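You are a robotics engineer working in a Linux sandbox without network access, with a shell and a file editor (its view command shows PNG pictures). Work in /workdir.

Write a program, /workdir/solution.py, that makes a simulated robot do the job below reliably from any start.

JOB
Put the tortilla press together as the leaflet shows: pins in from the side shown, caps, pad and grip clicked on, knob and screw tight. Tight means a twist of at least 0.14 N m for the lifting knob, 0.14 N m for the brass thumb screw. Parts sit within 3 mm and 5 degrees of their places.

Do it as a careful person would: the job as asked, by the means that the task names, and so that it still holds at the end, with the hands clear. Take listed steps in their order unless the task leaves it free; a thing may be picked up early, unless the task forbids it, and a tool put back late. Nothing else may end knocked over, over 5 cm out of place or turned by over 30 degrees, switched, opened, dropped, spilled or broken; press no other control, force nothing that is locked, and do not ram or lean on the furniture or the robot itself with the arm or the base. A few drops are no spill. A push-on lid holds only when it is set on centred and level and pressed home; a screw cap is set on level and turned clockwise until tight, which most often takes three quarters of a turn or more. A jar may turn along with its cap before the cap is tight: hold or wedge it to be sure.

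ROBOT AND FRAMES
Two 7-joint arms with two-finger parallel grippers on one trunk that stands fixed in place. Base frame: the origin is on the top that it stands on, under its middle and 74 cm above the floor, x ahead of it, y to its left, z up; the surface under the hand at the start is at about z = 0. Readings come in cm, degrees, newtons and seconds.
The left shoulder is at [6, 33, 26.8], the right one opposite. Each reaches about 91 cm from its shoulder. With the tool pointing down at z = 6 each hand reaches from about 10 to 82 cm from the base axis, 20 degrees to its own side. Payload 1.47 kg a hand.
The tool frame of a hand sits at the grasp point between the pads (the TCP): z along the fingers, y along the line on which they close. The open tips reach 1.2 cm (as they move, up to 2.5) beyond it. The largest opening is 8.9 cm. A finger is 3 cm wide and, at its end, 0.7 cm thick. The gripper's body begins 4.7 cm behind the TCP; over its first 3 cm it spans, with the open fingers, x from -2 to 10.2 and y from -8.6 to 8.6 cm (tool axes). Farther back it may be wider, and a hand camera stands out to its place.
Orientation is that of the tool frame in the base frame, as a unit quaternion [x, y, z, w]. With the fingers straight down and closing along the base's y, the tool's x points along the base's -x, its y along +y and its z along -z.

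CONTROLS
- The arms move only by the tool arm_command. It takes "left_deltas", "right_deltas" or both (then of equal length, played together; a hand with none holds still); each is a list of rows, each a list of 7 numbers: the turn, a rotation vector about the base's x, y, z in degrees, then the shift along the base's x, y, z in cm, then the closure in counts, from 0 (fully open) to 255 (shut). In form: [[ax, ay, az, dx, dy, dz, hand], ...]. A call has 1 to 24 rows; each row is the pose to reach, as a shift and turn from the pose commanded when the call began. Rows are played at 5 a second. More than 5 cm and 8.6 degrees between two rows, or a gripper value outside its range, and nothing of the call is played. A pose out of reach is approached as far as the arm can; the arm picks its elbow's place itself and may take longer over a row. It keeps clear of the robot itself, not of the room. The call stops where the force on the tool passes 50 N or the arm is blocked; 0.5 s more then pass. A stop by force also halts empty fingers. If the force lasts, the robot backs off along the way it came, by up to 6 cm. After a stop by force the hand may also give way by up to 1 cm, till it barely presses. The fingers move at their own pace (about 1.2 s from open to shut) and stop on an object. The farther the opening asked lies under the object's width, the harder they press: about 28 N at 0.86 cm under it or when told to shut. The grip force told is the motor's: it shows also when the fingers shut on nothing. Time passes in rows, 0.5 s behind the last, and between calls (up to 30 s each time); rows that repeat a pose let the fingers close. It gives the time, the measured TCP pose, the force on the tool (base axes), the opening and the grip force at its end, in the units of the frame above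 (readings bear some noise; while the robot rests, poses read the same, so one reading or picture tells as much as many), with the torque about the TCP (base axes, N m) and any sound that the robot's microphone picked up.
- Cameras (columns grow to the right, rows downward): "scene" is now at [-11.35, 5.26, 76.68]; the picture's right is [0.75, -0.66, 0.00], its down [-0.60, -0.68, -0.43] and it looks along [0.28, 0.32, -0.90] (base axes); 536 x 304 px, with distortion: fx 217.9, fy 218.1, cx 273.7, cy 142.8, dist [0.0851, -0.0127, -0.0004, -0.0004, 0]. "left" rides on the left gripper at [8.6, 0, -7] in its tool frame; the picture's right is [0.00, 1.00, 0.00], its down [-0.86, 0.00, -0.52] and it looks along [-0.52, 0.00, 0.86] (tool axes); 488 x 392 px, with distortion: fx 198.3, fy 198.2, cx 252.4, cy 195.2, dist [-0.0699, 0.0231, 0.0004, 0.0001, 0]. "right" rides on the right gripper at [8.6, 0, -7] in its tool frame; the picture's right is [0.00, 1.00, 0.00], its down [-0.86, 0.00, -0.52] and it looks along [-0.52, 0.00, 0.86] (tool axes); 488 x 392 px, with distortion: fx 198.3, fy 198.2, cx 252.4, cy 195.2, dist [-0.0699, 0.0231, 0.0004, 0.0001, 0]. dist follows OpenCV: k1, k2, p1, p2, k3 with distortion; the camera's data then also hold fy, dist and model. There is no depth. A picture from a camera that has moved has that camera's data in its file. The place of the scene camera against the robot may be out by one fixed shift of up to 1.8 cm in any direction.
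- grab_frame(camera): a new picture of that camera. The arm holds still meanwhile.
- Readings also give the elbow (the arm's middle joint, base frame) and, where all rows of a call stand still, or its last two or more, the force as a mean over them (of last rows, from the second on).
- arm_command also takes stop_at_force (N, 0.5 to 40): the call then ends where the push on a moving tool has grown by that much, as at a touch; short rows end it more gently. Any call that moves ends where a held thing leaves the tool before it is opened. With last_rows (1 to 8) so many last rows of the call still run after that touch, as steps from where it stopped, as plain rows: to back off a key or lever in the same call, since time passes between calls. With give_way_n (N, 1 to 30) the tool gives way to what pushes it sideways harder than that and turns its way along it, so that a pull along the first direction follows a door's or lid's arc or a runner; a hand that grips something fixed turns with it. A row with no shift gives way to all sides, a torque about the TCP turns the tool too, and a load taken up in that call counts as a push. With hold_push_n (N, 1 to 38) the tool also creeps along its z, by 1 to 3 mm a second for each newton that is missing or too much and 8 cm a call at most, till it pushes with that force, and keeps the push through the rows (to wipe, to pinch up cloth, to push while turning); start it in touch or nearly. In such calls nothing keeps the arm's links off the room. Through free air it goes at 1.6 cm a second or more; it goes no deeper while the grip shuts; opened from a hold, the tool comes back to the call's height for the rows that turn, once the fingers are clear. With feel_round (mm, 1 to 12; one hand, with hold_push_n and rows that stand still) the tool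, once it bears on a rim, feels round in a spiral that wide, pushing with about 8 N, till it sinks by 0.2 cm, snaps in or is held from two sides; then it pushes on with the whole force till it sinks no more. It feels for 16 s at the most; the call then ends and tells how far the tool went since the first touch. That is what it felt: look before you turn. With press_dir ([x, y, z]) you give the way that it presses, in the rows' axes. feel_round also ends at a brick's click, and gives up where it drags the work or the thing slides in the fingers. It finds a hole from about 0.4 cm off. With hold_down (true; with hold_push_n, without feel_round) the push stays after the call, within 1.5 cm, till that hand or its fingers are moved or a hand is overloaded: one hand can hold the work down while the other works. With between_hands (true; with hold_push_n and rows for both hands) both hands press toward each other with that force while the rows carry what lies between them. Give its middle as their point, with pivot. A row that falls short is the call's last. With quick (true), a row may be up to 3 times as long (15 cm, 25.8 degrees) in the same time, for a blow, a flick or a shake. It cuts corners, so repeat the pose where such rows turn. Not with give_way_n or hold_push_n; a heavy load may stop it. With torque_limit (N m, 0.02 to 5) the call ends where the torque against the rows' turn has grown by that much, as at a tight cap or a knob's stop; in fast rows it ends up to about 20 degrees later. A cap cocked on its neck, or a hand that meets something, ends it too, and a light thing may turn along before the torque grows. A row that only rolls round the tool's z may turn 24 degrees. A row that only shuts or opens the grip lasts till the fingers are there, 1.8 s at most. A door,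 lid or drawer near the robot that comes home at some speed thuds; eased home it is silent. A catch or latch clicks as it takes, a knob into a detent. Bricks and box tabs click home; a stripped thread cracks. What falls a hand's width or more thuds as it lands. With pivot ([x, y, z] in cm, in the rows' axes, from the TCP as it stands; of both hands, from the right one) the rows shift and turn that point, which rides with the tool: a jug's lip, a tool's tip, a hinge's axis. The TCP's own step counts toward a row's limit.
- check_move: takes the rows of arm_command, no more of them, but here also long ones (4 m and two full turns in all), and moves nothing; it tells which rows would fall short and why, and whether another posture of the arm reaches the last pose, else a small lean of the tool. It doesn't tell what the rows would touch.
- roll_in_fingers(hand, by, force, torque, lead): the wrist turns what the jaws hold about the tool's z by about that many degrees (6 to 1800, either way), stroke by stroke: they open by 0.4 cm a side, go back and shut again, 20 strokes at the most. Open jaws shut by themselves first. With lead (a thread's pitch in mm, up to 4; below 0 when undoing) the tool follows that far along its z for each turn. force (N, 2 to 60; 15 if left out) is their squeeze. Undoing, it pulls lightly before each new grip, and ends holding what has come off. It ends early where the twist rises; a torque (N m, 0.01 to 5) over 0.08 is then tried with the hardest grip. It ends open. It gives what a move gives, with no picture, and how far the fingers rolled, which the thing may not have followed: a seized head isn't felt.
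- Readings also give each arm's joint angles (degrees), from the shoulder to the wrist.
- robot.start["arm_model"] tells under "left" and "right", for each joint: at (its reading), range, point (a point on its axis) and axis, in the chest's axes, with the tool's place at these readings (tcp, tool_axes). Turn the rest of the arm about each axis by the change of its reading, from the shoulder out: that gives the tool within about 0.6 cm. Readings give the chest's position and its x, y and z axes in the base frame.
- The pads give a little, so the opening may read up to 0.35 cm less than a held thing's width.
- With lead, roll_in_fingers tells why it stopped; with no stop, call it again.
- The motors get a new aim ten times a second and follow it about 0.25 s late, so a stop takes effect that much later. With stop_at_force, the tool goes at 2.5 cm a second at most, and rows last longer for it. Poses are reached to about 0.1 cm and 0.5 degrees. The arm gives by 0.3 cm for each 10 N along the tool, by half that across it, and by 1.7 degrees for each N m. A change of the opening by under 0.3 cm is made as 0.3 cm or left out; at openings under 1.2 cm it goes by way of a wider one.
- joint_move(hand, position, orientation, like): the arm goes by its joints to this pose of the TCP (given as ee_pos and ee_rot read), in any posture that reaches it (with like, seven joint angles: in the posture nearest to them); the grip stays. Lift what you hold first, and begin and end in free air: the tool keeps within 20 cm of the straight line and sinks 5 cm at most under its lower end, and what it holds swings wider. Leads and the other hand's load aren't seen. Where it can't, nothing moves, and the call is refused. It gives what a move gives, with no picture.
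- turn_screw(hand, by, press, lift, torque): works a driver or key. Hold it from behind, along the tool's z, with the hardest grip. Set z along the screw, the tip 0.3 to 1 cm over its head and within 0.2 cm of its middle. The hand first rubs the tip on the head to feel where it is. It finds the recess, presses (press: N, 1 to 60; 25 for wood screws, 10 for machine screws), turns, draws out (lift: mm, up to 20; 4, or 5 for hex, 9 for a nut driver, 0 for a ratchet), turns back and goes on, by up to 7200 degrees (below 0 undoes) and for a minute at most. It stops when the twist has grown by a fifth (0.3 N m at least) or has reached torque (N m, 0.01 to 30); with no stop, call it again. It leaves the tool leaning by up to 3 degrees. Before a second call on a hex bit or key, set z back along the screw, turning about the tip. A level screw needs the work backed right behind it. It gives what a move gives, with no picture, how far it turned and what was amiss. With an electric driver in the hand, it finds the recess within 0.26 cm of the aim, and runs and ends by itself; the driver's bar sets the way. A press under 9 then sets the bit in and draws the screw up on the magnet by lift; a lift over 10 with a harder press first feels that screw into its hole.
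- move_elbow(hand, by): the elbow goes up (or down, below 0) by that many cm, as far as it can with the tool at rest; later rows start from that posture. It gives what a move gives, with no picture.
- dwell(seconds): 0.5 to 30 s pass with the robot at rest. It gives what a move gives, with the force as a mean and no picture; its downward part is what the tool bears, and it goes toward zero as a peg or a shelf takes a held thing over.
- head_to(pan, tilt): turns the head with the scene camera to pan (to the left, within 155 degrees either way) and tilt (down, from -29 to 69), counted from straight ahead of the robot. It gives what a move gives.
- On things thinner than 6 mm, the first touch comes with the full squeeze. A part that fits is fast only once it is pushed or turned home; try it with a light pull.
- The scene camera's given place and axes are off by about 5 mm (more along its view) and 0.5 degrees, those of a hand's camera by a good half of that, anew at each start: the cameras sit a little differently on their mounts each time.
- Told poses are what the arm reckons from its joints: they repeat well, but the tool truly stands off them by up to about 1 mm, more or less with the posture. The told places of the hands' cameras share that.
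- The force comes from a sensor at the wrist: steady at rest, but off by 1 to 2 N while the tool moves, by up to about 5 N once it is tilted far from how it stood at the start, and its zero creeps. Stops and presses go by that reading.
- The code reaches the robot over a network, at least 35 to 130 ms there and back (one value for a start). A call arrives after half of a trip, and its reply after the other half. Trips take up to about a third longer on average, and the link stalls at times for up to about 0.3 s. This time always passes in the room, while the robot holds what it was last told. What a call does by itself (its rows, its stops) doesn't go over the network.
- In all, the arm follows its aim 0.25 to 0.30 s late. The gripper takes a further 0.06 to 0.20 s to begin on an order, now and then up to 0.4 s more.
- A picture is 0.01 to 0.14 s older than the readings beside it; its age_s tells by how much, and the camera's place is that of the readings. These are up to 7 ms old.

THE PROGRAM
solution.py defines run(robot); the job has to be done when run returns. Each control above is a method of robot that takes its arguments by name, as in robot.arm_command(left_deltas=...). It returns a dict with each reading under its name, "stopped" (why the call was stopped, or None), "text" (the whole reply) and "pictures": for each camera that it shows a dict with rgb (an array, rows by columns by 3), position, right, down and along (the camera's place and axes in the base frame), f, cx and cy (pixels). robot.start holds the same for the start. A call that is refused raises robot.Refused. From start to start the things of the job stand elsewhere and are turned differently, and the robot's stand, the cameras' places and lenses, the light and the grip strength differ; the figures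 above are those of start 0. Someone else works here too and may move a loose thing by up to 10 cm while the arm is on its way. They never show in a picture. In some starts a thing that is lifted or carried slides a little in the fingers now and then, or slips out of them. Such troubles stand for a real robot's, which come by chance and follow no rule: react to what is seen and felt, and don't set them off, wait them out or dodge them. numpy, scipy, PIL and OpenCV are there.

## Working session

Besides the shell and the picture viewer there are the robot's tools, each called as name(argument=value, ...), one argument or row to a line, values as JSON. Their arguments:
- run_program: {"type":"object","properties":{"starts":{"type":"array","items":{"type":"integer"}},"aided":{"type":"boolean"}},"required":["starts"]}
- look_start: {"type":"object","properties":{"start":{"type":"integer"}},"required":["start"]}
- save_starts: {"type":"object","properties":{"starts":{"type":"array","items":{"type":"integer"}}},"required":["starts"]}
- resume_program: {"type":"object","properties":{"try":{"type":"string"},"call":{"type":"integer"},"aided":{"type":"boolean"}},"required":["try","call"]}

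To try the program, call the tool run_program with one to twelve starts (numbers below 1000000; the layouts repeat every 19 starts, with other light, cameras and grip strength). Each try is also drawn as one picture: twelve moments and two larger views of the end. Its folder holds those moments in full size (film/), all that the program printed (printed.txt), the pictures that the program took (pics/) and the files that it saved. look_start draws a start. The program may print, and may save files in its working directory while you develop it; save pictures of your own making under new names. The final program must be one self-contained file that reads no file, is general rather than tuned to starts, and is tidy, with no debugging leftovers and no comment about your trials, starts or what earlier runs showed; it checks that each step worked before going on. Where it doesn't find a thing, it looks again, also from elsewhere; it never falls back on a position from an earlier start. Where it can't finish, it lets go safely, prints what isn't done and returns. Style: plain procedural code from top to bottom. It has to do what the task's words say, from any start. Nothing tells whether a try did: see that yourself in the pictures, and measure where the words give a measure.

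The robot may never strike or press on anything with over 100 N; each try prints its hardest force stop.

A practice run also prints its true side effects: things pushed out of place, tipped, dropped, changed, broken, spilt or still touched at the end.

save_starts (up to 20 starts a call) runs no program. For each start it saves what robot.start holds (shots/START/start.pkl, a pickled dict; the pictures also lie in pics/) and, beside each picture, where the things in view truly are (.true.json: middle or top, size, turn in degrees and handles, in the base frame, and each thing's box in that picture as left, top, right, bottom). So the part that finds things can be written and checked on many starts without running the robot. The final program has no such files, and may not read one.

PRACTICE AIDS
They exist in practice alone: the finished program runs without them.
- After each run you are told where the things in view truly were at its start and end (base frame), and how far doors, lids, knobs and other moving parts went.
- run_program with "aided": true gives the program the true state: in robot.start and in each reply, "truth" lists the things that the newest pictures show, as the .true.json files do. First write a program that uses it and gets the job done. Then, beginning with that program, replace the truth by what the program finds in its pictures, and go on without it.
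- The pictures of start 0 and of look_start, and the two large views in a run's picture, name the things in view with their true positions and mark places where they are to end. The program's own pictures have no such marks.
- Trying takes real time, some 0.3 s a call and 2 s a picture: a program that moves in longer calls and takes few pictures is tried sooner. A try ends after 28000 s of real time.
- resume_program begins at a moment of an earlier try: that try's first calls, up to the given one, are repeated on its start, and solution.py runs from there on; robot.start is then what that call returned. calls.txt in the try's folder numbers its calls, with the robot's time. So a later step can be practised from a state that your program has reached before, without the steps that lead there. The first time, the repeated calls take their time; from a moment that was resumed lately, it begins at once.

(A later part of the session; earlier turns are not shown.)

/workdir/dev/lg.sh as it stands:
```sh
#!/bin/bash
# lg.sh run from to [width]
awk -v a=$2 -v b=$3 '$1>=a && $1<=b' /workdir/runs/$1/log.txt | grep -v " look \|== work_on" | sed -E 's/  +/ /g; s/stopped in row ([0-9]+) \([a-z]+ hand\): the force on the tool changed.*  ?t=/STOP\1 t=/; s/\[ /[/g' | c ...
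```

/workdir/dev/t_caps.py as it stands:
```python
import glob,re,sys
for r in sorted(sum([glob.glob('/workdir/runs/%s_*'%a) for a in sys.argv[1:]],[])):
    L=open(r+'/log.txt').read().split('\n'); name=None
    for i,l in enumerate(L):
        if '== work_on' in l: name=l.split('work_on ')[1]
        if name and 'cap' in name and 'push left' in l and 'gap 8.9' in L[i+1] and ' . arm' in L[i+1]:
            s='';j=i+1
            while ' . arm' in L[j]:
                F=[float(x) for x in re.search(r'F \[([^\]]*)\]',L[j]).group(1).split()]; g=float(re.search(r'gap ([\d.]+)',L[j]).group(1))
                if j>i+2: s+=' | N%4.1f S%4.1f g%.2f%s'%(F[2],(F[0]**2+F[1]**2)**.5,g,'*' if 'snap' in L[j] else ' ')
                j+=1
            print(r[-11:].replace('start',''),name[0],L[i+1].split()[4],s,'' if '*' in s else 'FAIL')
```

run_program(
  starts=[50,51,52,53,54,55,56,57,58,59,60,61],
  aided=true,
)

```text
start 50: the program ran to its end; ended at 1059 s after 446 calls; force stops 0; side effects: none; picture: runs/041_start50/film.png
truly, at the start (base frame, cm): press base middle [17.2, 59.1, 2.4], turned 169.0 degrees; press liner middle [40.9, 76.2, 1.2], turned -84.0 degrees; top plate middle [18.7, 86.7, 1.6], turned 110.0 degrees; press lever middle [32.7, 41.5, 3.3], turned -90.0 degrees; hinge pin middle [22.6, 32.2, 2.1], turned -180.0 degrees; hinge pin middle [27.6, 32.2, 2.1], turned -180.0 degrees; pin cap middle [22.6, 25.1, 1.6], turned 180.0 degrees; pin cap middle [27.6, 25.1, 1.6], turned 180.0 degrees; lever pad middle [11.9, 42.6, 0.7], turned -22.0 degrees; brass thumb screw middle [21.9, 18.7, 1.3], turned 163.0 degrees; lever grip middle [39.7, 34.8, 1.9], turned -90.0 degrees; cheese cube middle [42.0, 11.3, 1.7], turned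 -82.0 degrees; cheese cube middle [35.5, 11.3, 1.7], turned -90.0 degrees; skewer leaflet middle [63.4, -7.0, 13.3], turned -90.0 degrees; sausage slice middle [42.0, 17.3, 1.5], turned -82.0 degrees; skewer stand middle [37.5, -7.0, 1.5], turned -90.0 degrees
truly, at the end (base frame, cm): press base middle [17.8, 62.4, 2.4], turned 168.0 degrees; press liner middle [16.3, 62.7, 3.4], turned 168.0 degrees; top plate middle [17.6, 60.9, 4.0], turned 168.0 degrees; press lever middle [17.9, 62.9, 4.9], turned 168.0 degrees; hinge pin middle [20.2, 71.8, 3.5], turned -103.0 degrees; hinge pin middle [16.3, 52.9, 3.5], turned -102.0 degrees; pin cap middle [16.0, 72.6, 3.6], turned -112.0 degrees; lever pad middle [17.9, 62.4, 5.4], turned -21.0 degrees; lifting knob middle [23.2, 63.5, 5.2], turned 175.0 degrees; brass thumb screw middle [13.4, 65.6, 4.8], turned 44.0 degrees; lever grip middle [16.4, 55.7, 6.8], turned 168.0 degrees; ranch pot middle [21.5, -24.0, 2.0], turned -90.0 degrees; rubber pad middle [23.7, 81.3, 0.1], turned -87.0 degrees; narrow tasting plate middle [39.0, -26.2, 0.4], turned -90.0 degrees; steel pick middle [22.3, -11.0, 5.8], turned -90.0 degrees; steel pick middle [22.3, -7.0, 5.8], turned -90.0 degrees
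[15 26] liner: the right hand did not get to [ 26. -38.  36.]
[446 1059] The press is put together.
[446 1059] cpu 79

start 51: the program ran to its end; ended at 1149 s after 495 calls; force stops 0; side effects: none; picture: runs/041_start51/film.png
truly, at the start (base frame, cm): press base middle [32.2, 28.7, 2.4], turned -79.0 degrees; press liner middle [41.6, 52.1, 1.2], turned -107.0 degrees; top plate middle [15.6, 51.5, 1.6], turned 91.0 degrees; press lever middle [33.5, 12.3, 3.3], turned -91.0 degrees; hinge pin middle [23.2, 3.1, 2.1], turned 179.0 degrees; hinge pin middle [28.2, 3.0, 2.1], turned 179.0 degrees; pin cap middle [23.2, -4.0, 1.6], turned 179.0 degrees; pin cap middle [28.2, -4.1, 1.6], turned 179.0 degrees; lever pad middle [6.4, -10.7, 0.7], turned -144.0 degrees; lifting knob middle [13.2, 0.0, 1.5], turned -79.0 degrees; brass thumb screw middle [50.5, 7.2, 1.3], turned -146.0 degrees; lever grip middle [40.4, 5.5, 1.9], turned -91.0 degrees; sausage slice middle [42.0, -12.7, 1.5], turned -82.0 degrees; parts board middle [34.6, 4.8, 2.6], turned -91.0 degrees; sausage slice middle [35.5, -12.7, 1.5], turned -90.0 degrees; cheese cube middle [42.0, -18.7, 1.7], turned -82.0 degrees
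truly, at the end (base frame, cm): press base middle [34.2, 28.8, 2.4], turned -87.0 degrees; press liner middle [34.3, 27.2, 3.4], turned -88.0 degrees; top plate middle [35.6, 28.8, 4.0], turned -88.0 degrees; press lever middle [33.8, 28.7, 4.9], turned -88.0 degrees; hinge pin middle [24.6, 28.8, 3.5], turned -177.0 degrees; hinge pin middle [43.7, 29.6, 3.5], turned -177.0 degrees; pin cap middle [24.7, 24.5, 3.5], turned -175.0 degrees; pin cap middle [43.9, 25.4, 3.6], turned 2.0 degrees; lever pad middle [34.1, 28.8, 5.4], turned -46.0 degrees; lifting knob middle [31.7, 33.7, 5.2], turned -13.0 degrees; brass thumb screw middle [32.1, 23.7, 4.8], turned -16.0 degrees; lever grip middle [41.0, 29.0, 6.8], turned -88.0 degrees; steel pick middle [22.3, -37.0, 5.8], turned -90.0 degrees; steel pick middle [22.3, -41.0, 5.8], turned -90.0 degrees; steel pick middle [22.3, -33.0, 5.8], turned -90.0 degrees; pick rest middle [22.5, -37.0, 1.3], turned -90.0 degrees
[127 222] back cap: the back cap has slipped out of the fingers
[495 1149] The press is put together.
[495 1149] cpu 85

start 52: the program ran to its end; ended at 1000 s after 424 calls; force stops 0; side effects: none; picture: runs/041_start52/film.png
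truly, at the start (base frame, cm): press base middle [20.2, 59.0, 2.4], turned -74.0 degrees; press liner middle [42.7, 83.2, 1.2], turned -99.0 degrees; top plate middle [15.3, 83.5, 1.6], turned 125.0 degrees; press lever middle [33.7, 41.9, 3.3], turned -86.0 degrees; hinge pin middle [24.2, 31.9, 2.1], turned -176.0 degrees; hinge pin middle [29.2, 32.2, 2.1], turned -176.0 degrees; pin cap middle [24.8, 24.9, 1.6], turned -176.0 degrees; pin cap middle [29.8, 25.2, 1.6], turned -176.0 degrees; lever pad middle [9.1, 18.3, 0.7], turned -137.0 degrees; lifting knob middle [40.4, 66.7, 1.5], turned 74.0 degrees; brass thumb screw middle [16.7, 29.5, 1.3], turned 176.0 degrees; lever grip middle [41.1, 35.7, 1.9], turned -86.0 degrees; cheese cube middle [42.0, 11.3, 1.7], turned -82.0 degrees; sausage slice middle [42.0, 17.3, 1.5], turned -82.0 degrees; cheese cube middle [35.5, 11.3, 1.7], turned -90.0 degrees; sausage slice middle [35.5, 17.3, 1.5], turned -90.0 degrees
truly, at the end (base frame, cm): press base middle [20.2, 59.0, 2.4], turned -74.0 degrees; press liner middle [20.6, 57.6, 3.4], turned -74.0 degrees; top plate middle [21.6, 59.4, 4.0], turned -75.0 degrees; press lever middle [19.8, 58.9, 4.9], turned -74.0 degrees; hinge pin middle [10.8, 56.8, 3.5], turned -164.0 degrees; hinge pin middle [29.3, 62.0, 3.5], turned -164.0 degrees; pin cap middle [12.0, 52.7, 3.5], turned -164.0 degrees; lever pad middle [20.2, 59.0, 5.4], turned 3.0 degrees; lifting knob middle [16.8, 63.3, 5.2], turned 75.0 degrees; brass thumb screw middle [19.4, 53.6, 4.8], turned -111.0 degrees; lever grip middle [26.8, 60.9, 6.8], turned -74.0 degrees; ranch pot middle [21.5, -24.0, 2.0], turned -90.0 degrees; rubber pad middle [19.8, 78.9, 0.1], turned -104.0 degrees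; narrow tasting plate middle [39.0, -26.2, 0.4], turned -90.0 degrees; steel pick middle [22.3, -11.0, 5.8], turned -90.0 degrees; steel pick middle [22.3, -7.0, 5.8], turned -90.0 degrees
[424 1000] The press is put together.
[424 1000] cpu 74

start 53: the program ran to its end; ended at 1189 s after 577 calls; force stops 1, the hardest at 50 N; side effects: none; picture: runs/041_start53/film.png
truly, at the start (base frame, cm): press base middle [29.9, 38.1, 2.4], turned -90.0 degrees; press liner middle [42.5, 63.9, 1.2], turned 92.0 degrees; top plate middle [12.9, 56.8, 1.6], turned -88.0 degrees; press lever middle [26.7, 21.3, 3.3], turned -90.0 degrees; hinge pin middle [16.6, 11.9, 2.1], turned 180.0 degrees; hinge pin middle [21.6, 11.9, 2.1], turned 180.0 degrees; pin cap middle [16.6, 4.9, 1.6], turned 180.0 degrees; pin cap middle [21.6, 4.9, 1.6], turned 180.0 degrees; lever pad middle [47.6, 19.4, 0.7], turned 162.0 degrees; lifting knob middle [48.8, 12.7, 1.5], turned -91.0 degrees; brass thumb screw middle [50.6, 1.1, 1.3], turned -56.0 degrees; lever grip middle [33.7, 14.6, 1.9], turned -90.0 degrees; press leaflet middle [62.3, 41.8, 13.3], turned -89.0 degrees; sausage slice middle [35.5, -2.7, 1.5], turned -90.0 degrees; sausage slice middle [42.0, -2.7, 1.5], turned -82.0 degrees; sausage slice middle [29.0, -2.7, 1.5], turned -98.0 degrees
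truly, at the end (base frame, cm): press base middle [32.9, 38.0, 2.4], turned -82.0 degrees; press liner middle [33.1, 36.6, 3.4], turned -82.0 degrees; top plate middle [34.3, 38.2, 4.0], turned -82.0 degrees; press lever middle [32.5, 38.0, 4.9], turned -82.0 degrees; hinge pin middle [23.4, 37.1, 3.5], turned -172.0 degrees; pin cap middle [23.9, 32.9, 3.6], turned -172.0 degrees; lever pad middle [32.8, 38.0, 5.4], turned -158.0 degrees; lifting knob middle [29.9, 42.7, 5.2], turned -15.0 degrees; brass thumb screw middle [31.4, 32.8, 4.8], turned -9.0 degrees; lever grip middle [39.7, 39.0, 6.8], turned -82.0 degrees; steel pick middle [22.3, -31.0, 5.8], turned -90.0 degrees; steel pick middle [22.3, -27.0, 5.8], turned -90.0 degrees; steel pick middle [22.3, -23.0, 5.8], turned -90.0 degrees; ranch pot middle [21.5, -44.0, 2.0], turned -90.0 degrees; pick rest middle [22.5, -27.0, 1.3], turned -90.0 degrees; skewer stand middle [37.5, -27.0, 1.5], turned -90.0 degrees
[332 828] lever: the lever lies askew
[371 874] lever: the lever lies askew
[396 902] lever: the lever lies askew
[577 1189] The press is put together.
[577 1189] cpu 105

start 54: the program ran to its end; ended at 1076 s after 454 calls; force stops 0; side effects: none; picture: runs/041_start54/film.png
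truly, at the start (base frame, cm): press base middle [30.6, 27.9, 2.4], turned -79.0 degrees; press liner middle [31.3, 50.7, 1.3], turned 178.0 degrees; top plate middle [9.0, 49.6, 1.6], turned -101.0 degrees; press lever middle [32.3, 12.4, 3.3], turned -89.0 degrees; hinge pin middle [22.3, 2.9, 2.1], turned -179.0 degrees; hinge pin middle [27.3, 3.0, 2.1], turned -179.0 degrees; pin cap middle [22.5, -4.2, 1.6], turned -179.0 degrees; pin cap middle [27.5, -4.1, 1.6], turned -179.0 degrees; lever pad middle [38.5, -2.3, 1.5], turned 97.0 degrees; lifting knob middle [11.4, 16.2, 1.5], turned 60.0 degrees; brass thumb screw middle [43.5, -4.8, 2.1], turned -160.0 degrees; lever grip middle [39.4, 5.9, 1.9], turned -89.0 degrees; press leaflet middle [60.9, 30.8, 13.3], turned -89.0 degrees; parts board middle [33.7, 4.9, 2.6], turned -89.0 degrees; rubber pad middle [17.4, 50.5, 0.1], turned -100.0 degrees; sausage slice middle [42.0, -12.7, 1.5], turned -82.0 degrees
truly, at the end (base frame, cm): press base middle [32.6, 27.9, 2.4], turned -87.0 degrees; press liner middle [32.6, 26.4, 3.4], turned -87.0 degrees; top plate middle [34.0, 28.0, 4.0], turned -87.0 degrees; press lever middle [32.2, 27.9, 4.9], turned -87.0 degrees; hinge pin middle [23.0, 27.8, 3.5], turned -176.0 degrees; pin cap middle [23.2, 23.6, 3.6], turned -176.0 degrees; lever pad middle [32.5, 27.9, 5.4], turned 115.0 degrees; lifting knob middle [30.1, 32.8, 5.2], turned 154.0 degrees; brass thumb screw middle [30.6, 22.8, 4.8], turned 110.0 degrees; lever grip middle [39.4, 28.3, 6.8], turned -87.0 degrees; steel pick middle [22.3, -37.0, 5.8], turned -90.0 degrees; steel pick middle [22.3, -41.0, 5.8], turned -90.0 degrees; steel pick middle [22.3, -33.0, 5.8], turned -90.0 degrees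; pick rest middle [22.5, -37.0, 1.3], turned -90.0 degrees; skewer stand middle [37.5, -37.0, 1.5], turned -90.0 degrees; ranch pot middle [21.5, -54.0, 2.0], turned -90.0 degrees
[120 209] back pin: the back pin does not go home
[454 1076] The press is put together.
[454 1076] cpu 95

start 55: the program ran to its end; ended at 1174 s after 522 calls; force stops 0; side effects: none; picture: runs/041_start55/film.png
truly, at the start (base frame, cm): press base middle [24.0, 48.0, 2.4], turned -104.0 degrees; press liner middle [42.7, 70.6, 1.2], turned -97.0 degrees; top plate middle [21.4, 73.4, 1.6], turned 12.0 degrees; press lever middle [34.7, 31.9, 3.3], turned -94.0 degrees; hinge pin middle [24.0, 23.3, 2.1], turned 176.0 degrees; hinge pin middle [29.0, 23.0, 2.1], turned 176.0 degrees; pin cap middle [23.6, 16.2, 1.6], turned 176.0 degrees; pin cap middle [28.6, 15.9, 1.6], turned 176.0 degrees; lever pad middle [14.8, 29.5, 0.7], turned -68.0 degrees; lifting knob middle [7.2, 17.1, 1.5], turned 71.0 degrees; brass thumb screw middle [50.5, 20.7, 0.9], turned 67.0 degrees; lever grip middle [41.2, 24.8, 1.9], turned -94.0 degrees; cheese cube middle [42.0, 1.3, 1.7], turned -82.0 degrees; cheese cube middle [35.5, 1.3, 1.7], turned -90.0 degrees; sausage slice middle [42.0, 7.3, 1.5], turned -82.0 degrees; sausage slice middle [35.5, 7.3, 1.5], turned -90.0 degrees
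truly, at the end (base frame, cm): press base middle [31.0, 48.8, 2.4], turned -102.0 degrees; press liner middle [30.8, 47.3, 3.4], turned -102.0 degrees; top plate middle [32.4, 48.6, 4.0], turned -102.0 degrees; press lever middle [30.6, 49.0, 4.9], turned -102.0 degrees; hinge pin middle [21.7, 51.2, 3.5], turned 168.0 degrees; hinge pin middle [40.5, 47.2, 3.5], turned 168.0 degrees; pin cap middle [20.8, 47.0, 3.6], turned 168.0 degrees; pin cap middle [39.6, 43.1, 3.5], turned 168.0 degrees; lever pad middle [31.0, 48.9, 5.4], turned 30.0 degrees; lifting knob middle [29.9, 54.3, 5.2], turned -153.0 degrees; brass thumb screw middle [27.8, 44.5, 4.8], turned -158.0 degrees; lever grip middle [37.8, 47.5, 6.8], turned -102.0 degrees; ranch pot middle [21.5, -34.0, 2.0], turned -90.0 degrees; steel pick middle [22.3, -21.0, 5.8], turned -90.0 degrees; steel pick middle [22.3, -17.0, 5.8], turned -90.0 degrees; narrow tasting plate middle [39.0, -36.2, 0.4], turned -90.0 degrees
[165 294] pad: the pad is not where it was
[457 1066] grip: the grip stops short of its seat
[522 1174] The press is put together.
[522 1174] cpu 101

start 56: the program ran to its end; ended at 1092 s after 450 calls; force stops 0; side effects: none; picture: runs/041_start56/film.png
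truly, at the start (base frame, cm): press base middle [33.9, 28.8, 2.4], turned -78.0 degrees; press liner middle [40.9, 53.5, 1.2], turned -90.0 degrees; top plate middle [20.0, 51.2, 1.6], turned -88.0 degrees; press lever middle [35.0, 11.0, 3.3], turned -88.0 degrees; hinge pin middle [25.2, 1.2, 2.1], turned -178.0 degrees; hinge pin middle [30.2, 1.4, 2.1], turned -178.0 degrees; pin cap middle [25.6, -5.8, 1.6], turned -178.0 degrees; pin cap middle [30.6, -5.6, 1.6], turned -178.0 degrees; lever pad middle [4.5, 6.5, 0.7], turned 77.0 degrees; lifting knob middle [44.7, -3.9, 2.3], turned 128.0 degrees; brass thumb screw middle [17.8, 9.9, 1.3], turned -14.0 degrees; lever grip middle [42.2, 4.6, 1.9], turned -88.0 degrees; sausage slice middle [42.0, -12.7, 1.5], turned -82.0 degrees; sausage slice middle [35.5, -12.7, 1.5], turned -90.0 degrees; parts board middle [36.6, 3.5, 2.6], turned -88.0 degrees; sausage slice middle [29.0, -12.7, 1.5], turned -98.0 degrees
truly, at the end (base frame, cm): press base middle [35.2, 29.5, 2.4], turned -78.0 degrees; press liner middle [35.5, 28.1, 3.4], turned -78.0 degrees; top plate middle [36.5, 29.8, 4.0], turned -79.0 degrees; press lever middle [34.7, 29.3, 4.9], turned -78.0 degrees; hinge pin middle [25.6, 28.0, 3.5], turned -168.0 degrees; pin cap middle [26.5, 23.8, 3.6], turned -167.0 degrees; lever pad middle [35.1, 29.5, 5.4], turned -165.0 degrees; lifting knob middle [31.9, 34.0, 5.2], turned 133.0 degrees; brass thumb screw middle [33.9, 24.2, 4.8], turned 66.0 degrees; lever grip middle [41.9, 30.8, 6.8], turned -78.0 degrees; steel pick middle [22.3, -37.0, 5.8], turned -90.0 degrees; steel pick middle [22.3, -41.0, 5.8], turned -90.0 degrees; steel pick middle [22.3, -33.0, 5.8], turned -90.0 degrees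; pick rest middle [22.5, -37.0, 1.3], turned -90.0 degrees; skewer stand middle [37.5, -37.0, 1.5], turned -90.0 degrees; ranch pot middle [21.5, -54.0, 2.0], turned -90.0 degrees
[450 1092] The press is put together.
[450 1092] cpu 84

start 57: the program ran to its end; ended at 1053 s after 448 calls; force stops 0; side effects: none; picture: runs/041_start57/film.png
truly, at the start (base frame, cm): press base middle [36.5, 37.1, 2.4], turned -92.0 degrees; press liner middle [38.5, 62.0, 1.2], turned -91.0 degrees; top plate middle [8.0, 56.4, 1.6], turned -99.0 degrees; press lever middle [25.1, 22.0, 3.3], turned -96.0 degrees; hinge pin middle [14.0, 13.7, 2.1], turned 174.0 degrees; hinge pin middle [19.0, 13.2, 2.1], turned 174.0 degrees; pin cap middle [13.4, 6.6, 1.6], turned 174.0 degrees; pin cap middle [18.4, 6.1, 1.6], turned 174.0 degrees; lever pad middle [51.8, 4.6, 0.7], turned -106.0 degrees; lifting knob middle [46.7, 9.8, 1.5], turned -9.0 degrees; brass thumb screw middle [23.5, 9.2, 2.1], turned 122.0 degrees; lever grip middle [31.4, 14.6, 1.9], turned -96.0 degrees; press leaflet middle [62.8, 40.2, 13.3], turned -90.0 degrees; sausage slice middle [35.5, -2.7, 1.5], turned -90.0 degrees; sausage slice middle [42.0, -2.7, 1.5], turned -82.0 degrees; sausage slice middle [29.0, -2.7, 1.5], turned -98.0 degrees
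truly, at the end (base frame, cm): press base middle [36.5, 37.0, 2.4], turned -91.0 degrees; press liner middle [36.5, 35.6, 3.4], turned -91.0 degrees; top plate middle [37.8, 37.0, 4.0], turned -92.0 degrees; press lever middle [36.0, 37.1, 4.9], turned -91.0 degrees; hinge pin middle [26.8, 37.7, 3.5], turned 179.0 degrees; hinge pin middle [46.0, 37.2, 3.5], turned 179.0 degrees; pin cap middle [26.7, 33.4, 3.6], turned 179.0 degrees; pin cap middle [45.9, 33.0, 3.6], turned -179.0 degrees; lever pad middle [36.4, 37.1, 5.4], turned -67.0 degrees; lifting knob middle [34.3, 42.1, 5.2], turned -172.0 degrees; brass thumb screw middle [34.0, 32.2, 4.8], turned 146.0 degrees; lever grip middle [43.3, 37.0, 6.8], turned -91.0 degrees; steel pick middle [22.3, -31.0, 5.8], turned -90.0 degrees; steel pick middle [22.3, -27.0, 5.8], turned -90.0 degrees; steel pick middle [22.3, -23.0, 5.8], turned -90.0 degrees; ranch pot middle [21.5, -44.0, 2.0], turned -90.0 degrees
[448 1053] The press is put together.
[448 1053] cpu 88

start 58: the program ran to its end; ended at 1258 s after 541 calls; force stops 0; side effects: none; picture: runs/041_start58/film.png
truly, at the start (base frame, cm): press base middle [30.2, 26.7, 2.4], turned -85.0 degrees; press liner middle [40.4, 49.4, 1.2], turned -92.0 degrees; top plate middle [19.5, 47.5, 1.6], turned 9.0 degrees; press lever middle [28.8, 10.9, 3.3], turned -93.0 degrees; hinge pin middle [18.1, 2.2, 2.1], turned 177.0 degrees; hinge pin middle [23.1, 1.9, 2.1], turned 177.0 degrees; pin cap middle [17.7, -4.9, 1.6], turned 177.0 degrees; pin cap middle [22.7, -5.2, 1.6], turned 177.0 degrees; lever pad middle [47.5, 19.0, 0.7], turned -90.0 degrees; lifting knob middle [48.2, -0.8, 1.5], turned 64.0 degrees; brass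 thumb screw middle [28.3, -4.5, 2.1], turned 139.0 degrees; lever grip middle [35.3, 3.8, 1.9], turned -93.0 degrees; sausage slice middle [42.0, -12.7, 1.5], turned -82.0 degrees; sausage slice middle [35.5, -12.7, 1.5], turned -90.0 degrees; cheese cube middle [42.0, -18.7, 1.7], turned -82.0 degrees; parts board middle [29.6, 3.3, 2.6], turned -93.0 degrees
truly, at the end (base frame, cm): press base middle [33.1, 26.8, 2.4], turned -93.0 degrees; press liner middle [32.9, 25.4, 3.4], turned -93.0 degrees; top plate middle [34.5, 26.8, 4.0], turned -94.0 degrees; press lever middle [32.6, 26.8, 4.9], turned -93.0 degrees; hinge pin middle [23.5, 27.8, 3.5], turned 177.0 degrees; pin cap middle [23.2, 23.5, 3.6], turned 179.0 degrees; lever pad middle [33.0, 26.9, 5.4], turned -100.0 degrees; lifting knob middle [31.2, 32.0, 5.2], turned 126.0 degrees; brass thumb screw middle [30.5, 22.0, 4.8], turned 31.0 degrees; lever grip middle [39.9, 26.4, 6.8], turned -93.0 degrees; steel pick middle [22.3, -37.0, 5.8], turned -90.0 degrees; steel pick middle [22.3, -41.0, 5.8], turned -90.0 degrees; steel pick middle [22.3, -33.0, 5.8], turned -90.0 degrees; pick rest middle [22.5, -37.0, 1.3], turned -90.0 degrees; skewer stand middle [37.5, -37.0, 1.5], turned -90.0 degrees; ranch pot middle [21.5, -54.0, 2.0], turned -90.0 degrees
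[162 294] back cap: the back cap has not clicked
[187 350] back cap: the back cap has not clicked
[213 406] back cap: the back cap has not clicked
[541 1258] The press is put together.
[541 1258] cpu 86

start 59: the program ran to its end; ended at 1079 s after 443 calls; force stops 0; side effects: none; picture: runs/041_start59/film.png
truly, at the start (base frame, cm): press base middle [27.3, 28.8, 2.4], turned 102.0 degrees; press liner middle [39.7, 51.9, 1.2], turned -97.0 degrees; top plate middle [15.4, 52.4, 1.6], turned 141.0 degrees; press lever middle [36.3, 12.0, 3.3], turned -89.0 degrees; hinge pin middle [26.2, 2.6, 2.1], turned -179.0 degrees; hinge pin middle [31.2, 2.6, 2.1], turned -179.0 degrees; pin cap middle [26.4, -4.5, 1.6], turned -179.0 degrees; pin cap middle [31.4, -4.4, 1.6], turned -179.0 degrees; lever pad middle [52.4, -10.4, 0.7], turned 86.0 degrees; lifting knob middle [19.1, 8.4, 1.5], turned 16.0 degrees; brass thumb screw middle [45.0, 28.5, 1.3], turned -1.0 degrees; lever grip middle [43.3, 5.5, 1.9], turned -89.0 degrees; parts board middle [37.6, 4.6, 2.6], turned -89.0 degrees; press leaflet middle [63.4, 27.5, 13.3], turned -90.0 degrees; sausage slice middle [42.0, -12.7, 1.5], turned -82.0 degrees; sausage slice middle [35.5, -12.7, 1.5], turned -90.0 degrees
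truly, at the end (base frame, cm): press base middle [36.1, 37.2, 2.4], turned 118.0 degrees; press liner middle [35.3, 38.3, 3.4], turned 119.0 degrees; top plate middle [34.9, 36.5, 4.0], turned 118.0 degrees; press lever middle [36.5, 37.4, 4.9], turned 118.0 degrees; hinge pin middle [44.9, 41.2, 3.5], turned 28.0 degrees; hinge pin middle [27.8, 32.3, 3.5], turned -152.0 degrees; pin cap middle [42.9, 45.0, 3.6], turned 28.0 degrees; pin cap middle [25.8, 36.1, 3.5], turned -152.0 degrees; lever pad middle [36.2, 37.1, 5.4], turned 106.0 degrees; lifting knob middle [40.4, 33.7, 5.2], turned 110.0 degrees; brass thumb screw middle [35.8, 42.6, 4.8], turned 55.0 degrees; lever grip middle [30.1, 34.0, 6.8], turned 118.0 degrees; steel pick middle [22.3, -37.0, 5.8], turned -90.0 degrees; steel pick middle [22.3, -41.0, 5.8], turned -90.0 degrees; steel pick middle [22.3, -33.0, 5.8], turned -90.0 degrees; pick rest middle [22.5, -37.0, 1.3], turned -90.0 degrees
[443 1078] The press is put together.
[443 1078] cpu 88

start 60: the program ran to its end; ended at 1074 s after 438 calls; force stops 0; side effects: none; picture: runs/041_start60/film.png
truly, at the start (base frame, cm): press base middle [31.9, 35.1, 2.4], turned -92.0 degrees; press liner middle [36.9, 62.3, 1.2], turned -12.0 degrees; top plate middle [8.8, 59.1, 1.6], turned 180.0 degrees; press lever middle [35.2, 21.0, 3.3], turned -93.0 degrees; hinge pin middle [24.6, 12.1, 2.1], turned 178.0 degrees; hinge pin middle [29.6, 11.9, 2.1], turned 178.0 degrees; pin cap middle [24.4, 5.0, 1.6], turned 177.0 degrees; pin cap middle [29.4, 4.8, 1.6], turned 177.0 degrees; lever pad middle [13.6, 4.2, 0.7], turned -77.0 degrees; lifting knob middle [48.3, 28.8, 1.5], turned 11.0 degrees; brass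 thumb screw middle [16.2, 12.5, 1.3], turned 133.0 degrees; lever grip middle [41.8, 14.0, 1.9], turned -93.0 degrees; sausage slice middle [42.0, -2.7, 1.5], turned -82.0 degrees; parts board middle [36.1, 13.4, 2.6], turned -93.0 degrees; sausage slice middle [35.5, -2.7, 1.5], turned -90.0 degrees; press leaflet middle [63.4, 37.5, 13.3], turned -90.0 degrees
truly, at the end (base frame, cm): press base middle [31.8, 35.1, 2.4], turned -91.0 degrees; press liner middle [31.8, 33.5, 3.4], turned -91.0 degrees; top plate middle [33.2, 35.1, 4.0], turned -92.0 degrees; press lever middle [31.4, 35.0, 4.9], turned -91.0 degrees; hinge pin middle [22.2, 35.7, 3.5], turned 179.0 degrees; pin cap middle [22.1, 31.4, 3.5], turned 179.0 degrees; pin cap middle [41.3, 31.1, 3.5], turned 179.0 degrees; lever pad middle [31.7, 35.1, 5.4], turned 4.0 degrees; lifting knob middle [29.7, 40.2, 5.2], turned 137.0 degrees; brass thumb screw middle [29.4, 30.2, 4.8], turned 145.0 degrees; lever grip middle [38.6, 34.9, 6.8], turned -91.0 degrees; steel pick middle [22.3, -31.0, 5.8], turned -90.0 degrees; steel pick middle [22.3, -27.0, 5.8], turned -90.0 degrees; steel pick middle [22.3, -23.0, 5.8], turned -90.0 degrees; ranch pot middle [21.5, -44.0, 2.0], turned -90.0 degrees; pick rest middle [22.5, -27.0, 1.3], turned -90.0 degrees
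[438 1074] The press is put together.
[438 1074] cpu 81

start 61: the program ran to its end; ended at 1086 s after 452 calls; force stops 0; side effects: none; picture: runs/041_start61/film.png
truly, at the start (base frame, cm): press base middle [37.0, 27.6, 2.4], turned 74.0 degrees; press liner middle [45.0, 50.4, 1.2], turned 90.0 degrees; top plate middle [23.3, 52.1, 1.6], turned 134.0 degrees; press lever middle [31.7, 11.8, 3.3], turned -92.0 degrees; hinge pin middle [21.2, 2.9, 2.1], turned 178.0 degrees; hinge pin middle [26.2, 2.7, 2.1], turned 178.0 degrees; pin cap middle [21.0, -4.2, 1.6], turned 178.0 degrees; pin cap middle [26.0, -4.4, 1.6], turned 178.0 degrees; lever pad middle [36.4, -4.2, 1.5], turned -50.0 degrees; lifting knob middle [12.1, 0.8, 1.5], turned -13.0 degrees; brass thumb screw middle [51.4, -8.2, 1.3], turned -174.0 degrees; lever grip middle [38.4, 4.9, 1.9], turned -92.0 degrees; sausage slice middle [42.0, -12.7, 1.5], turned -82.0 degrees; parts board middle [32.7, 4.3, 2.6], turned -92.0 degrees; press leaflet middle [63.2, 26.2, 13.3], turned -90.0 degrees; sausage slice middle [35.5, -12.7, 1.5], turned -90.0 degrees
truly, at the end (base frame, cm): press base middle [38.2, 27.5, 2.4], turned 80.0 degrees; press liner middle [38.5, 29.0, 3.4], turned 79.0 degrees; top plate middle [36.8, 27.8, 4.0], turned 79.0 degrees; press lever middle [38.7, 27.4, 4.9], turned 80.0 degrees; hinge pin middle [28.7, 28.8, 3.5], turned -11.0 degrees; pin cap middle [29.5, 33.0, 3.5], turned -11.0 degrees; lever pad middle [38.2, 27.5, 5.4], turned -105.0 degrees; lifting knob middle [39.5, 22.2, 5.2], turned 33.0 degrees; brass thumb screw middle [41.3, 32.0, 4.8], turned -92.0 degrees; lever grip middle [31.5, 28.7, 6.8], turned 80.0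 degrees; steel pick middle [22.3, -37.0, 5.8], turned -90.0 degrees; steel pick middle [22.3, -41.0, 5.8], turned -90.0 degrees; steel pick middle [22.3, -33.0, 5.8], turned -90.0 degrees; pick rest middle [22.5, -37.0, 1.3], turned -90.0 degrees; skewer stand middle [37.5, -37.0, 1.5], turned -90.0 degrees; ranch pot middle [21.5, -54.0, 2.0], turned -90.0 degrees
[192 350] pad: the pad is not on its seat
[452 1086] The press is put together.
[452 1086] cpu 87
```

```bash
cd /workdir; dev/lg.sh 041_start53 300 400 175 | grep -v "travelled\| joint\|refit base True"
```

```text
 301 790.8 refit board True share 0.98 col 0.58 [28.09 13.8 0. ] x-90.1 z[0. 0. 1.] ERR [0.09 -0. 0. ] yaw -0.1
 301 790.8 loose lever mark 1.74 [17.66 21.32 2. ] x-90.2 z[-0. -0. 1.] ERR [0.19 -0.01 0.04] yaw -0.2
 303 792.2 loose lever mark 1.60 [17.7 21.32 1.98] x-90.2 z[-0. -0. 1.] ERR [0.23 -0.01 0.03] yaw -0.2
 305 795.1 push left 0.07 lim 6 at [25.08 21.33 7.53]
 306 796.5 closed on lever gap 1.40 at [25.06 21.34 7.51] x-0.3 z[-0.17 0. -0.99]
 307 797.9 push left 0.01 lim 10 at [25.05 21.34 9. ]
 307 797.9 deliver lever
 312 802.4 load share 0.73 n5 moved [-0. -0.04 0. ] turned [0. -0. 0.2] ERR [0.26 0.07 -0.06] yaw -0.8 TAKEN ERR [0.27 0.03 -0.06] yaw -0.6 s0 0.64
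 313 805.2 push left 0.07 lim 6 at [30.75 37.8 11.98]
 315 805.2 . arm_c l [30.78, 37.73, 11.42] F [0.4 -0.2 -0.8] gap 1.4 STOP6 t=807.8
 316 807.8 . arm_c l [30.75, 37.75, 11.33] F [0.4 -0.2 -1.5] gap 1.4 STOP3 t=809.1
 316 809.1 push left 0.91 lim 3 at [30.75 37.75 11.33]
 319 811.3 . arm_c l [30.75, 37.65, 11.44] F [0.4 -0.2 -2. ] gap 1.4 STOP6 t=813.0
 320 813.0 . arm_c l [30.77, 37.67, 11.45] F [0.3 -0.2 -1.3] gap 1.4 STOP3 t=814.1
 320 814.1 push left 1.03 lim 3 at [30.77 37.67 11.45]
 323 818.9 push left 0.04 lim 3 at [30.73 37.91 10.41]
 324 818.9 . arm_c l [30.85, 37.91, 9.37] F [1. -0.1 -1.9] gap 1.4 STOP8 t=821.0
 325 821.0 . arm_c l [30.91, 37.81, 9.21] F [1.6 0.2 -2.4] gap 1.4 STOP3 t=822.4
 325 822.4 push left 0.28 lim 5 at [30.91 37.81 9.21]
 327 825.0 let go
 332 828.4 refit lever True share 0.81 col 0.16 [23.28 36.77 3.17] x-82.0 z[-0.01 -0.02 1. ] ERR [-0.19 -0.08 -0.29] yaw -0.0
 332 828.4 PRINT lever: the lever lies askew
 332 828.4 fetch lever
 332 828.4 way_to_seat left cost 2.6 start-tool [30.59 37.71 8.77] x8.1 z[-0.16 -0.01 -0.99] goal-tool [30.78 37.8 9.12] x7.5 z[-0.17 -0.02 -0.98]
 334 830.1 loose lever mark 0.94 [23.29 36.8 3.08] x-82.1 z[-0.01 -0.02 1. ] ERR [-0.19 -0.07 -0.33] yaw -0.1
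 336 831.4 loose lever mark 0.86 [23.21 36.79 3.17] x-82.2 z[-0.01 -0.01 1. ] ERR [-0.25 -0.07 -0.33] yaw -0.2
 340 836.4 push left 0.05 lim 6 at [30.59 37.78 8.74]
 341 837.8 closed on lever gap 1.40 at [30.59 37.78 8.74] x7.6 z[-0.17 -0.01 -0.99]
 342 839.2 push left 0.07 lim 10 at [30.52 37.76 10.24]
 342 839.2 deliver lever
 347 842.9 load share 0.79 n5 moved [-0.02 -0.03 0. ] turned [0. 0. 0.1] ERR [-0.29 0.03 -0.4 ] yaw -0.5 TAKEN ERR [-0.26 0. -0.4 ] yaw -0.3 s0 0.79
 348 845.7 push left 0.09 lim 6 at [30.89 37.76 12. ]
 353 849.4 . arm_c l [30.84, 37.81, 11.01] F [0.6 -0.3 -0.9] gap 1.4 STOP9 t=851.7
 354 851.7 . arm_c l [30.87, 37.8, 10.96] F [0.4 -0.3 -1. ] gap 1.4 STOP3 t=852.9
 354 852.9 push left 0.54 lim 3 at [30.87 37.8 10.96]
 357 855.1 . arm_c l [30.87, 37.65, 11.01] F [0.6 -0.1 -1.9] gap 1.4 STOP9 t=857.4
 358 857.4 . arm_c l [30.89, 37.66, 11.01] F [0.2 -0.2 -1.5] gap 1.4 STOP3 t=858.5
 358 858.5 push left 0.59 lim 3 at [30.89 37.66 11.01]
 363 865.7 push left 0.09 lim 3 at [30.82 37.96 10.35]
 364 867.9 push left 0.04 lim 5 at [30.86 37.94 9.02]
 366 870.5 let go
 371 874.0 refit lever True share 0.67 col 0.15 [23.48 36.94 3.12] x-82.8 z[-0.01 0. 1. ] ERR [-0.17 -0.1 -0.37] yaw -0.8
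 371 874.0 PRINT lever: the lever lies askew
 371 874.0 fetch lever
 371 874.0 way_to_seat left cost 2.6 start-tool [30.82 37.88 8.69] x7.2 z[-0.17 -0.02 -0.99] goal-tool [30.78 37.82 9.12] x7.4 z[-0.17 -0.02 -0.98]
 373 876.1 loose lever mark 0.90 [23.52 36.91 3.01] x-82.4 z[-0.01 -0.01 1. ] ERR [-0.15 -0.08 -0.41] yaw -0.4
 375 877.4 loose lever mark 0.83 [23.45 36.92 3.13] x-82.7 z[0. 0.01 1. ] ERR [-0.19 -0.09 -0.48] yaw -0.7
 377 880.4 push left 0.03 lim 6 at [30.85 37.95 8.59]
 378 881.8 closed on lever gap 1.40 at [30.86 37.94 8.6 ] x7.2 z[-0.18 -0.04 -0.98]
 379 883.1 push left 0.03 lim 10 at [30.86 37.95 10.13]
 379 883.1 deliver lever
 384 886.8 load share 0.77 n5 moved [-0.03 -0.02 0. ] turned [0. 0. 0.2] ERR [-0.28 -0.02 -0.53] yaw -0.8 TAKEN ERR [-0.25 -0.03 -0.53] yaw -0.6 s0 0.71
 385 889.6 push left 0.10 lim 6 at [30.78 37.77 12. ]
 388 894.1 push left 0.03 lim 3 at [30.83 37.8 10.42]
 389 896.5 push left 0.06 lim 5 at [30.76 37.77 9. ]
 391 899.1 let go
 396 902.5 refit lever True share 0.81 col 0.14 [23.6 36.8 3.2] x-82.0 z[-0.01 -0.01 1. ] ERR [-0.18 -0.04 -0.22] yaw -0.0
 396 902.5 PRINT lever: the lever lies askew
 396 902.5 fetch lever
 396 902.5 way_to_seat left cost 10.3 start-tool [30.03 37.63 8.82] x7.9 z[0.18 0.04 -0.98] goal-tool [29.9 37.68 9.12] x7.6 z[0.17 0.02 -0.98]
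 396 902.5 way_by_table left cost 10.0 start-tool [30.03 37.63 8.82] x7.9 z[0.18 0.04 -0.98] goal-tool [4.75 59.2 5.31] x90.0 z[0. -0.02 -1. ]
 398 905.0 loose lever mark 0.94 [23.66 36.83 2.97] x-82.1 z[-0.03 -0.03 1. ] ERR [-0.14 -0.04 -0.28] yaw -0.1
 400 906.3 loose lever mark 0.93 [23.66 36.85 2.98] x-82.1 z[-0.03 -0.02 1. ] ERR [-0.13 -0.02 -0.33] yaw -0.1
```

```bash
cd /workdir && dev/lg.sh 041_start50 0 24 200; python3 dev/t_caps.py 041 | cut -c1-260 | sed 's/ | N/|/g'
```

```text
 0 0.0 find base
 3 10.2 travelled right [29.96 -14.04 33.93] x9.9 z[0.25 0.05 -0.97] q[23. -47. 14. 140. 5. 73. 23.]
 5 12.0 travelled right [18.99 -4.97 34.04] x10.1 z[0.26 0.04 -0.96] q[28. -49. 30. 135. 13. 78. 40.]
 9 14.7 . joint r [19.03, -4.97, 33.97] F [-0.4 -0.2 -0.6] gap 4.99 t=16.3
 10 18.4 travelled right [30.03 11.97 34.03] x10.1 z[0.26 0.04 -0.97] q[64. -1. 3. 103. -13. 71. 61.]
 12 19.9 mount [0.63 0.17 -0.07] share 0.80
 13 19.9 . arm_c r [37.4, -23.53, 35.15] F [-0.6 0. -0.2] gap 2.0 stopped in row 12 (right hand): the arm was blocked (forearm on someth t=23.2
 15 24.3 . joint r [37.23, -23.72, 35.1] F [-0.4 0. -0.3] gap 2.0 stopped (right hand): the arm was blocked; the commanded pose is now t t=26.1
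 15 26.1 PRINT liner: the right hand did not get to [26. -38. 36.]
 15 26.1 find base
 16 26.1 . arm_c r [34.86, -19.63, 34.69] F [-0.5 -0.6 0.1] gap 2.0 stopped in row 3 (right hand): the arm was blocked (forearm on somethi t=27.4
 18 28.4 . joint r [29.99, -14.04, 33.95] F [-0.4 -0.3 -0.3] gap 2.0 t=29.5
 18 29.5 travelled right [29.99 -14.04 33.95] x9.9 z[0.26 0.04 -0.97] q[41. -45. 2. 140. -7. 73. 34.]
 21 33.3 travelled right [18.97 -5. 34.05] x10.1 z[0.25 0.05 -0.97] q[46. -43. 20. 136. 2. 76. 51.]
 24 37.0 travelled right [30.04 12.09 34. ] x9.8 z[0.26 0.04 -0.96] q[38. -1. 29. 103. -13. 70. 61.]
041_50 b l |27.1 S13.2 g9.04 |27.3 S 7.3 g7.87*|22.4 S 5.6 g7.76 |22.5 S 5.6 g7.76 |19.5 S 4.3 g7.76 |16.2 S 3.3 g7.76 |13.1 S 9.0 g7.65 | 0.9 S10.3 g7.65  
041_50 f l |28.5 S12.1 g8.99 |27.9 S 8.6 g7.84*|25.5 S 7.6 g7.84 |21.2 S 5.3 g7.84 |19.0 S 4.5 g7.84 |16.6 S 3.7 g7.81 |12.2 S 5.7 g7.65 | 2.7 S 7.0 g7.65  
041_51 b l |30.5 S14.1 g9.04 |28.4 S 9.1 g7.84*|25.5 S 8.1 g7.84 |25.2 S 7.9 g7.84 |20.6 S 6.0 g7.84 |18.1 S 5.1 g7.84 |15.3 S 4.6 g7.80 | 0.5 S 6.8 g7.59  
041_51 f r |27.7 S 7.8 g8.99 |27.0 S 6.6 g8.92*|27.0 S 9.1 g8.67 |21.6 S12.0 g8.00 |19.5 S10.1 g7.91 |16.3 S 9.8 g7.64 |13.0 S 7.0 g7.64 | 3.1 S 2.6 g7.59  
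041_52 b l |26.9 S 9.7 g9.01 |26.9 S 9.6 g8.97 |25.7 S 8.9 g8.87 |25.8 S 8.3 g8.21 |20.2 S 4.5 g7.81*|14.5 S 1.9 g7.68 |12.1 S 1.1 g7.71 | 2.7 S 5.2 g7.64  
041_52 f l |27.8 S 1.5 g9.01 |25.8 S 1.8 g8.97 |25.6 S 1.8 g8.97 |22.4 S 3.7 g8.76 |21.7 S 9.3 g8.32 |16.9 S 8.0 g8.00*|14.6 S12.0 g7.75 | 2.8 S 8.3 g7.60  
041_53 b l |28.9 S12.6 g9.04 |27.8 S 9.6 g7.92*|25.3 S 8.7 g7.85 |22.5 S 7.6 g7.85 |20.0 S 6.8 g7.80 |15.0 S 5.6 g7.80 |12.7 S 5.5 g7.80 | 1.8 S 7.7 g7.63  
041_53 f l |29.1 S 7.5 g9.04 |26.6 S10.3 g7.92*|26.3 S11.2 g7.92 |23.1 S12.2 g7.92 |17.8 S10.8 g7.88 |14.5 S11.8 g7.88 |11.2 S13.0 g7.88 | 2.6 S13.1 g7.63  
041_54 b l |27.6 S11.8 g9.03 |27.4 S 9.0 g7.81 |26.2 S 8.3 g7.81 |22.2 S 7.4 g7.73*|19.5 S 8.0 g7.73 |16.9 S 7.4 g7.73 |12.0 S 6.6 g7.70 | 2.4 S 8.2 g7.62  
041_54 f r |29.4 S 9.2 g8.99 |26.3 S 5.6 g8.95*|25.0 S 3.9 g8.92 |24.5 S 9.2 g8.44 |19.3 S 8.7 g8.03 |16.2 S 6.6 g7.96 |13.6 S 6.1 g7.70 | 1.8 S 4.8 g7.58  
041_55 b l |27.1 S10.0 g9.00 |28.3 S 9.4 g8.08 |25.7 S 7.9 g8.00*|22.0 S 7.4 g7.80 |18.2 S 4.1 g7.68 |18.1 S 4.2 g7.68 |13.2 S 2.0 g7.64 | 2.8 S 4.7 g7.60  
041_55 f l |27.1 S 1.7 g9.00 |28.0 S 1.3 g8.84 |26.3 S 4.8 g8.44*|23.7 S 9.9 g8.00 |17.7 S 8.3 g7.96 |17.1 S 7.0 g7.68 |13.7 S 7.4 g7.68 | 1.6 S 8.3 g7.60  
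041_56 b l |28.1 S12.3 g9.04 |27.2 S 9.3 g7.72*|23.5 S 7.6 g7.72 |21.2 S 7.0 g7.72 |18.9 S 6.2 g7.72 |16.0 S 5.6 g7.72 |13.7 S 6.4 g7.69 | 2.6 S 7.1 g7.66  
041_56 f r |27.5 S 9.7 g9.01 |27.0 S 8.5 g8.98 |26.3 S 8.9 g8.75*|23.9 S14.6 g7.99 |19.2 S 9.2 g7.99 |17.4 S 9.8 g7.66 |13.9 S 7.2 g7.66 | 2.1 S 3.7 g7.59  
041_57 b l |27.6 S11.9 g9.04 |26.3 S 8.8 g7.78*|23.9 S 7.7 g7.78 |21.8 S 6.6 g7.78 |19.5 S 5.4 g7.78 |14.7 S 3.5 g7.70 |13.3 S 4.0 g7.63 | 3.0 S 4.7 g7.63  
041_57 f l |29.2 S 8.3 g9.04 |26.5 S 3.8 g7.92*|23.0 S 5.1 g7.92 |22.8 S 5.4 g7.92 |19.6 S 6.6 g7.88 |16.8 S 8.1 g7.88 |13.8 S11.2 g7.63 | 1.6 S12.7 g7.60  
041_58 b l |27.6 S11.8 g9.03 |25.9 S 7.7 g7.65 |26.0 S 7.8 g7.65 |23.2 S 6.8 g7.65 |18.0 S 5.2 g7.65 |15.8 S 4.9 g7.65 |13.4 S 4.9 g7.65 | 3.3 S 6.9 g7.59  FAIL
041_58 b l |27.8 S12.8 g9.03 |26.2 S 9.2 g7.71 |21.3 S 7.2 g7.71 |18.9 S 6.4 g7.68 |18.8 S 6.5 g7.68 |14.5 S 5.6 g7.65 | 9.5 S 5.2 g7.65 | 2.5 S 6.9 g7.65  FAIL
041_58 b r |27.4 S10.2 g9.00 |27.6 S 7.8 g8.79*|27.4 S11.5 g8.43 |22.4 S11.0 g7.92 |19.3 S 9.8 g7.89 |15.9 S 7.9 g7.65 |13.7 S 5.3 g7.65 | 2.0 S 6.8 g7.65  
041_58 f r |27.5 S 7.3 g9.00 |27.8 S 5.8 g8.91*|27.8 S11.2 g8.40 |22.7 S11.1 g8.04 |19.1 S 8.4 g8.04 |17.0 S10.5 g7.65 |13.3 S 7.8 g7.65 | 0.6 S 5.0 g7.59  
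041_59 b l |26.7 S 5.7 g8.99 |25.9 S 2.5 g8.03*|25.7 S 2.4 g8.03 |23.6 S 2.2 g7.81 |18.6 S 2.6 g7.81 |18.5 S 2.3 g7.81 |12.7 S 4.8 g7.81 | 2.4 S 9.9 g7.58  
041_59 f l |27.3 S11.5 g8.99 |26.4 S 8.3 g7.84*|24.3 S 8.1 g7.77 |21.5 S 6.6 g7.70 |19.2 S 5.3 g7.70 |14.4 S 3.1 g7.62 |11.9 S 2.2 g7.62 | 2.2 S 5.3 g7.58  
041_60 b l |27.7 S10.7 g9.05 |26.9 S 9.4 g8.03*|23.2 S 6.9 g7.85 |20.8 S 5.7 g7.85 |18.3 S 4.7 g7.85 |16.0 S 3.9 g7.85 |14.1 S 5.8 g7.64 | 2.0 S 7.7 g7.59  
041_60 f l |27.7 S 9.1 g9.00 |25.7 S 7.4 g7.93*|25.7 S 7.8 g7.93 |22.0 S 8.5 g7.93 |18.5 S10.0 g7.88 |15.0 S11.2 g7.88 |14.9 S11.1 g7.88 | 4.4 S11.0 g7.59  
041_61 b l |27.6 S12.9 g9.01 |26.9 S 8.8 g7.85*|23.9 S 7.9 g7.85 |20.7 S 7.5 g7.85 |17.8 S 7.6 g7.81 |14.8 S 7.7 g7.81 |11.7 S 8.3 g7.81 | 1.1 S 8.7 g7.60  
041_61 f l |27.1 S 9.6 g9.04 |27.8 S 6.4 g7.81*|25.4 S 5.7 g7.81 |20.6 S 3.9 g7.81 |18.2 S 3.4 g7.81 |15.6 S 3.1 g7.81 |12.4 S 6.1 g7.64 | 2.1 S 9.9 g7.64  
```

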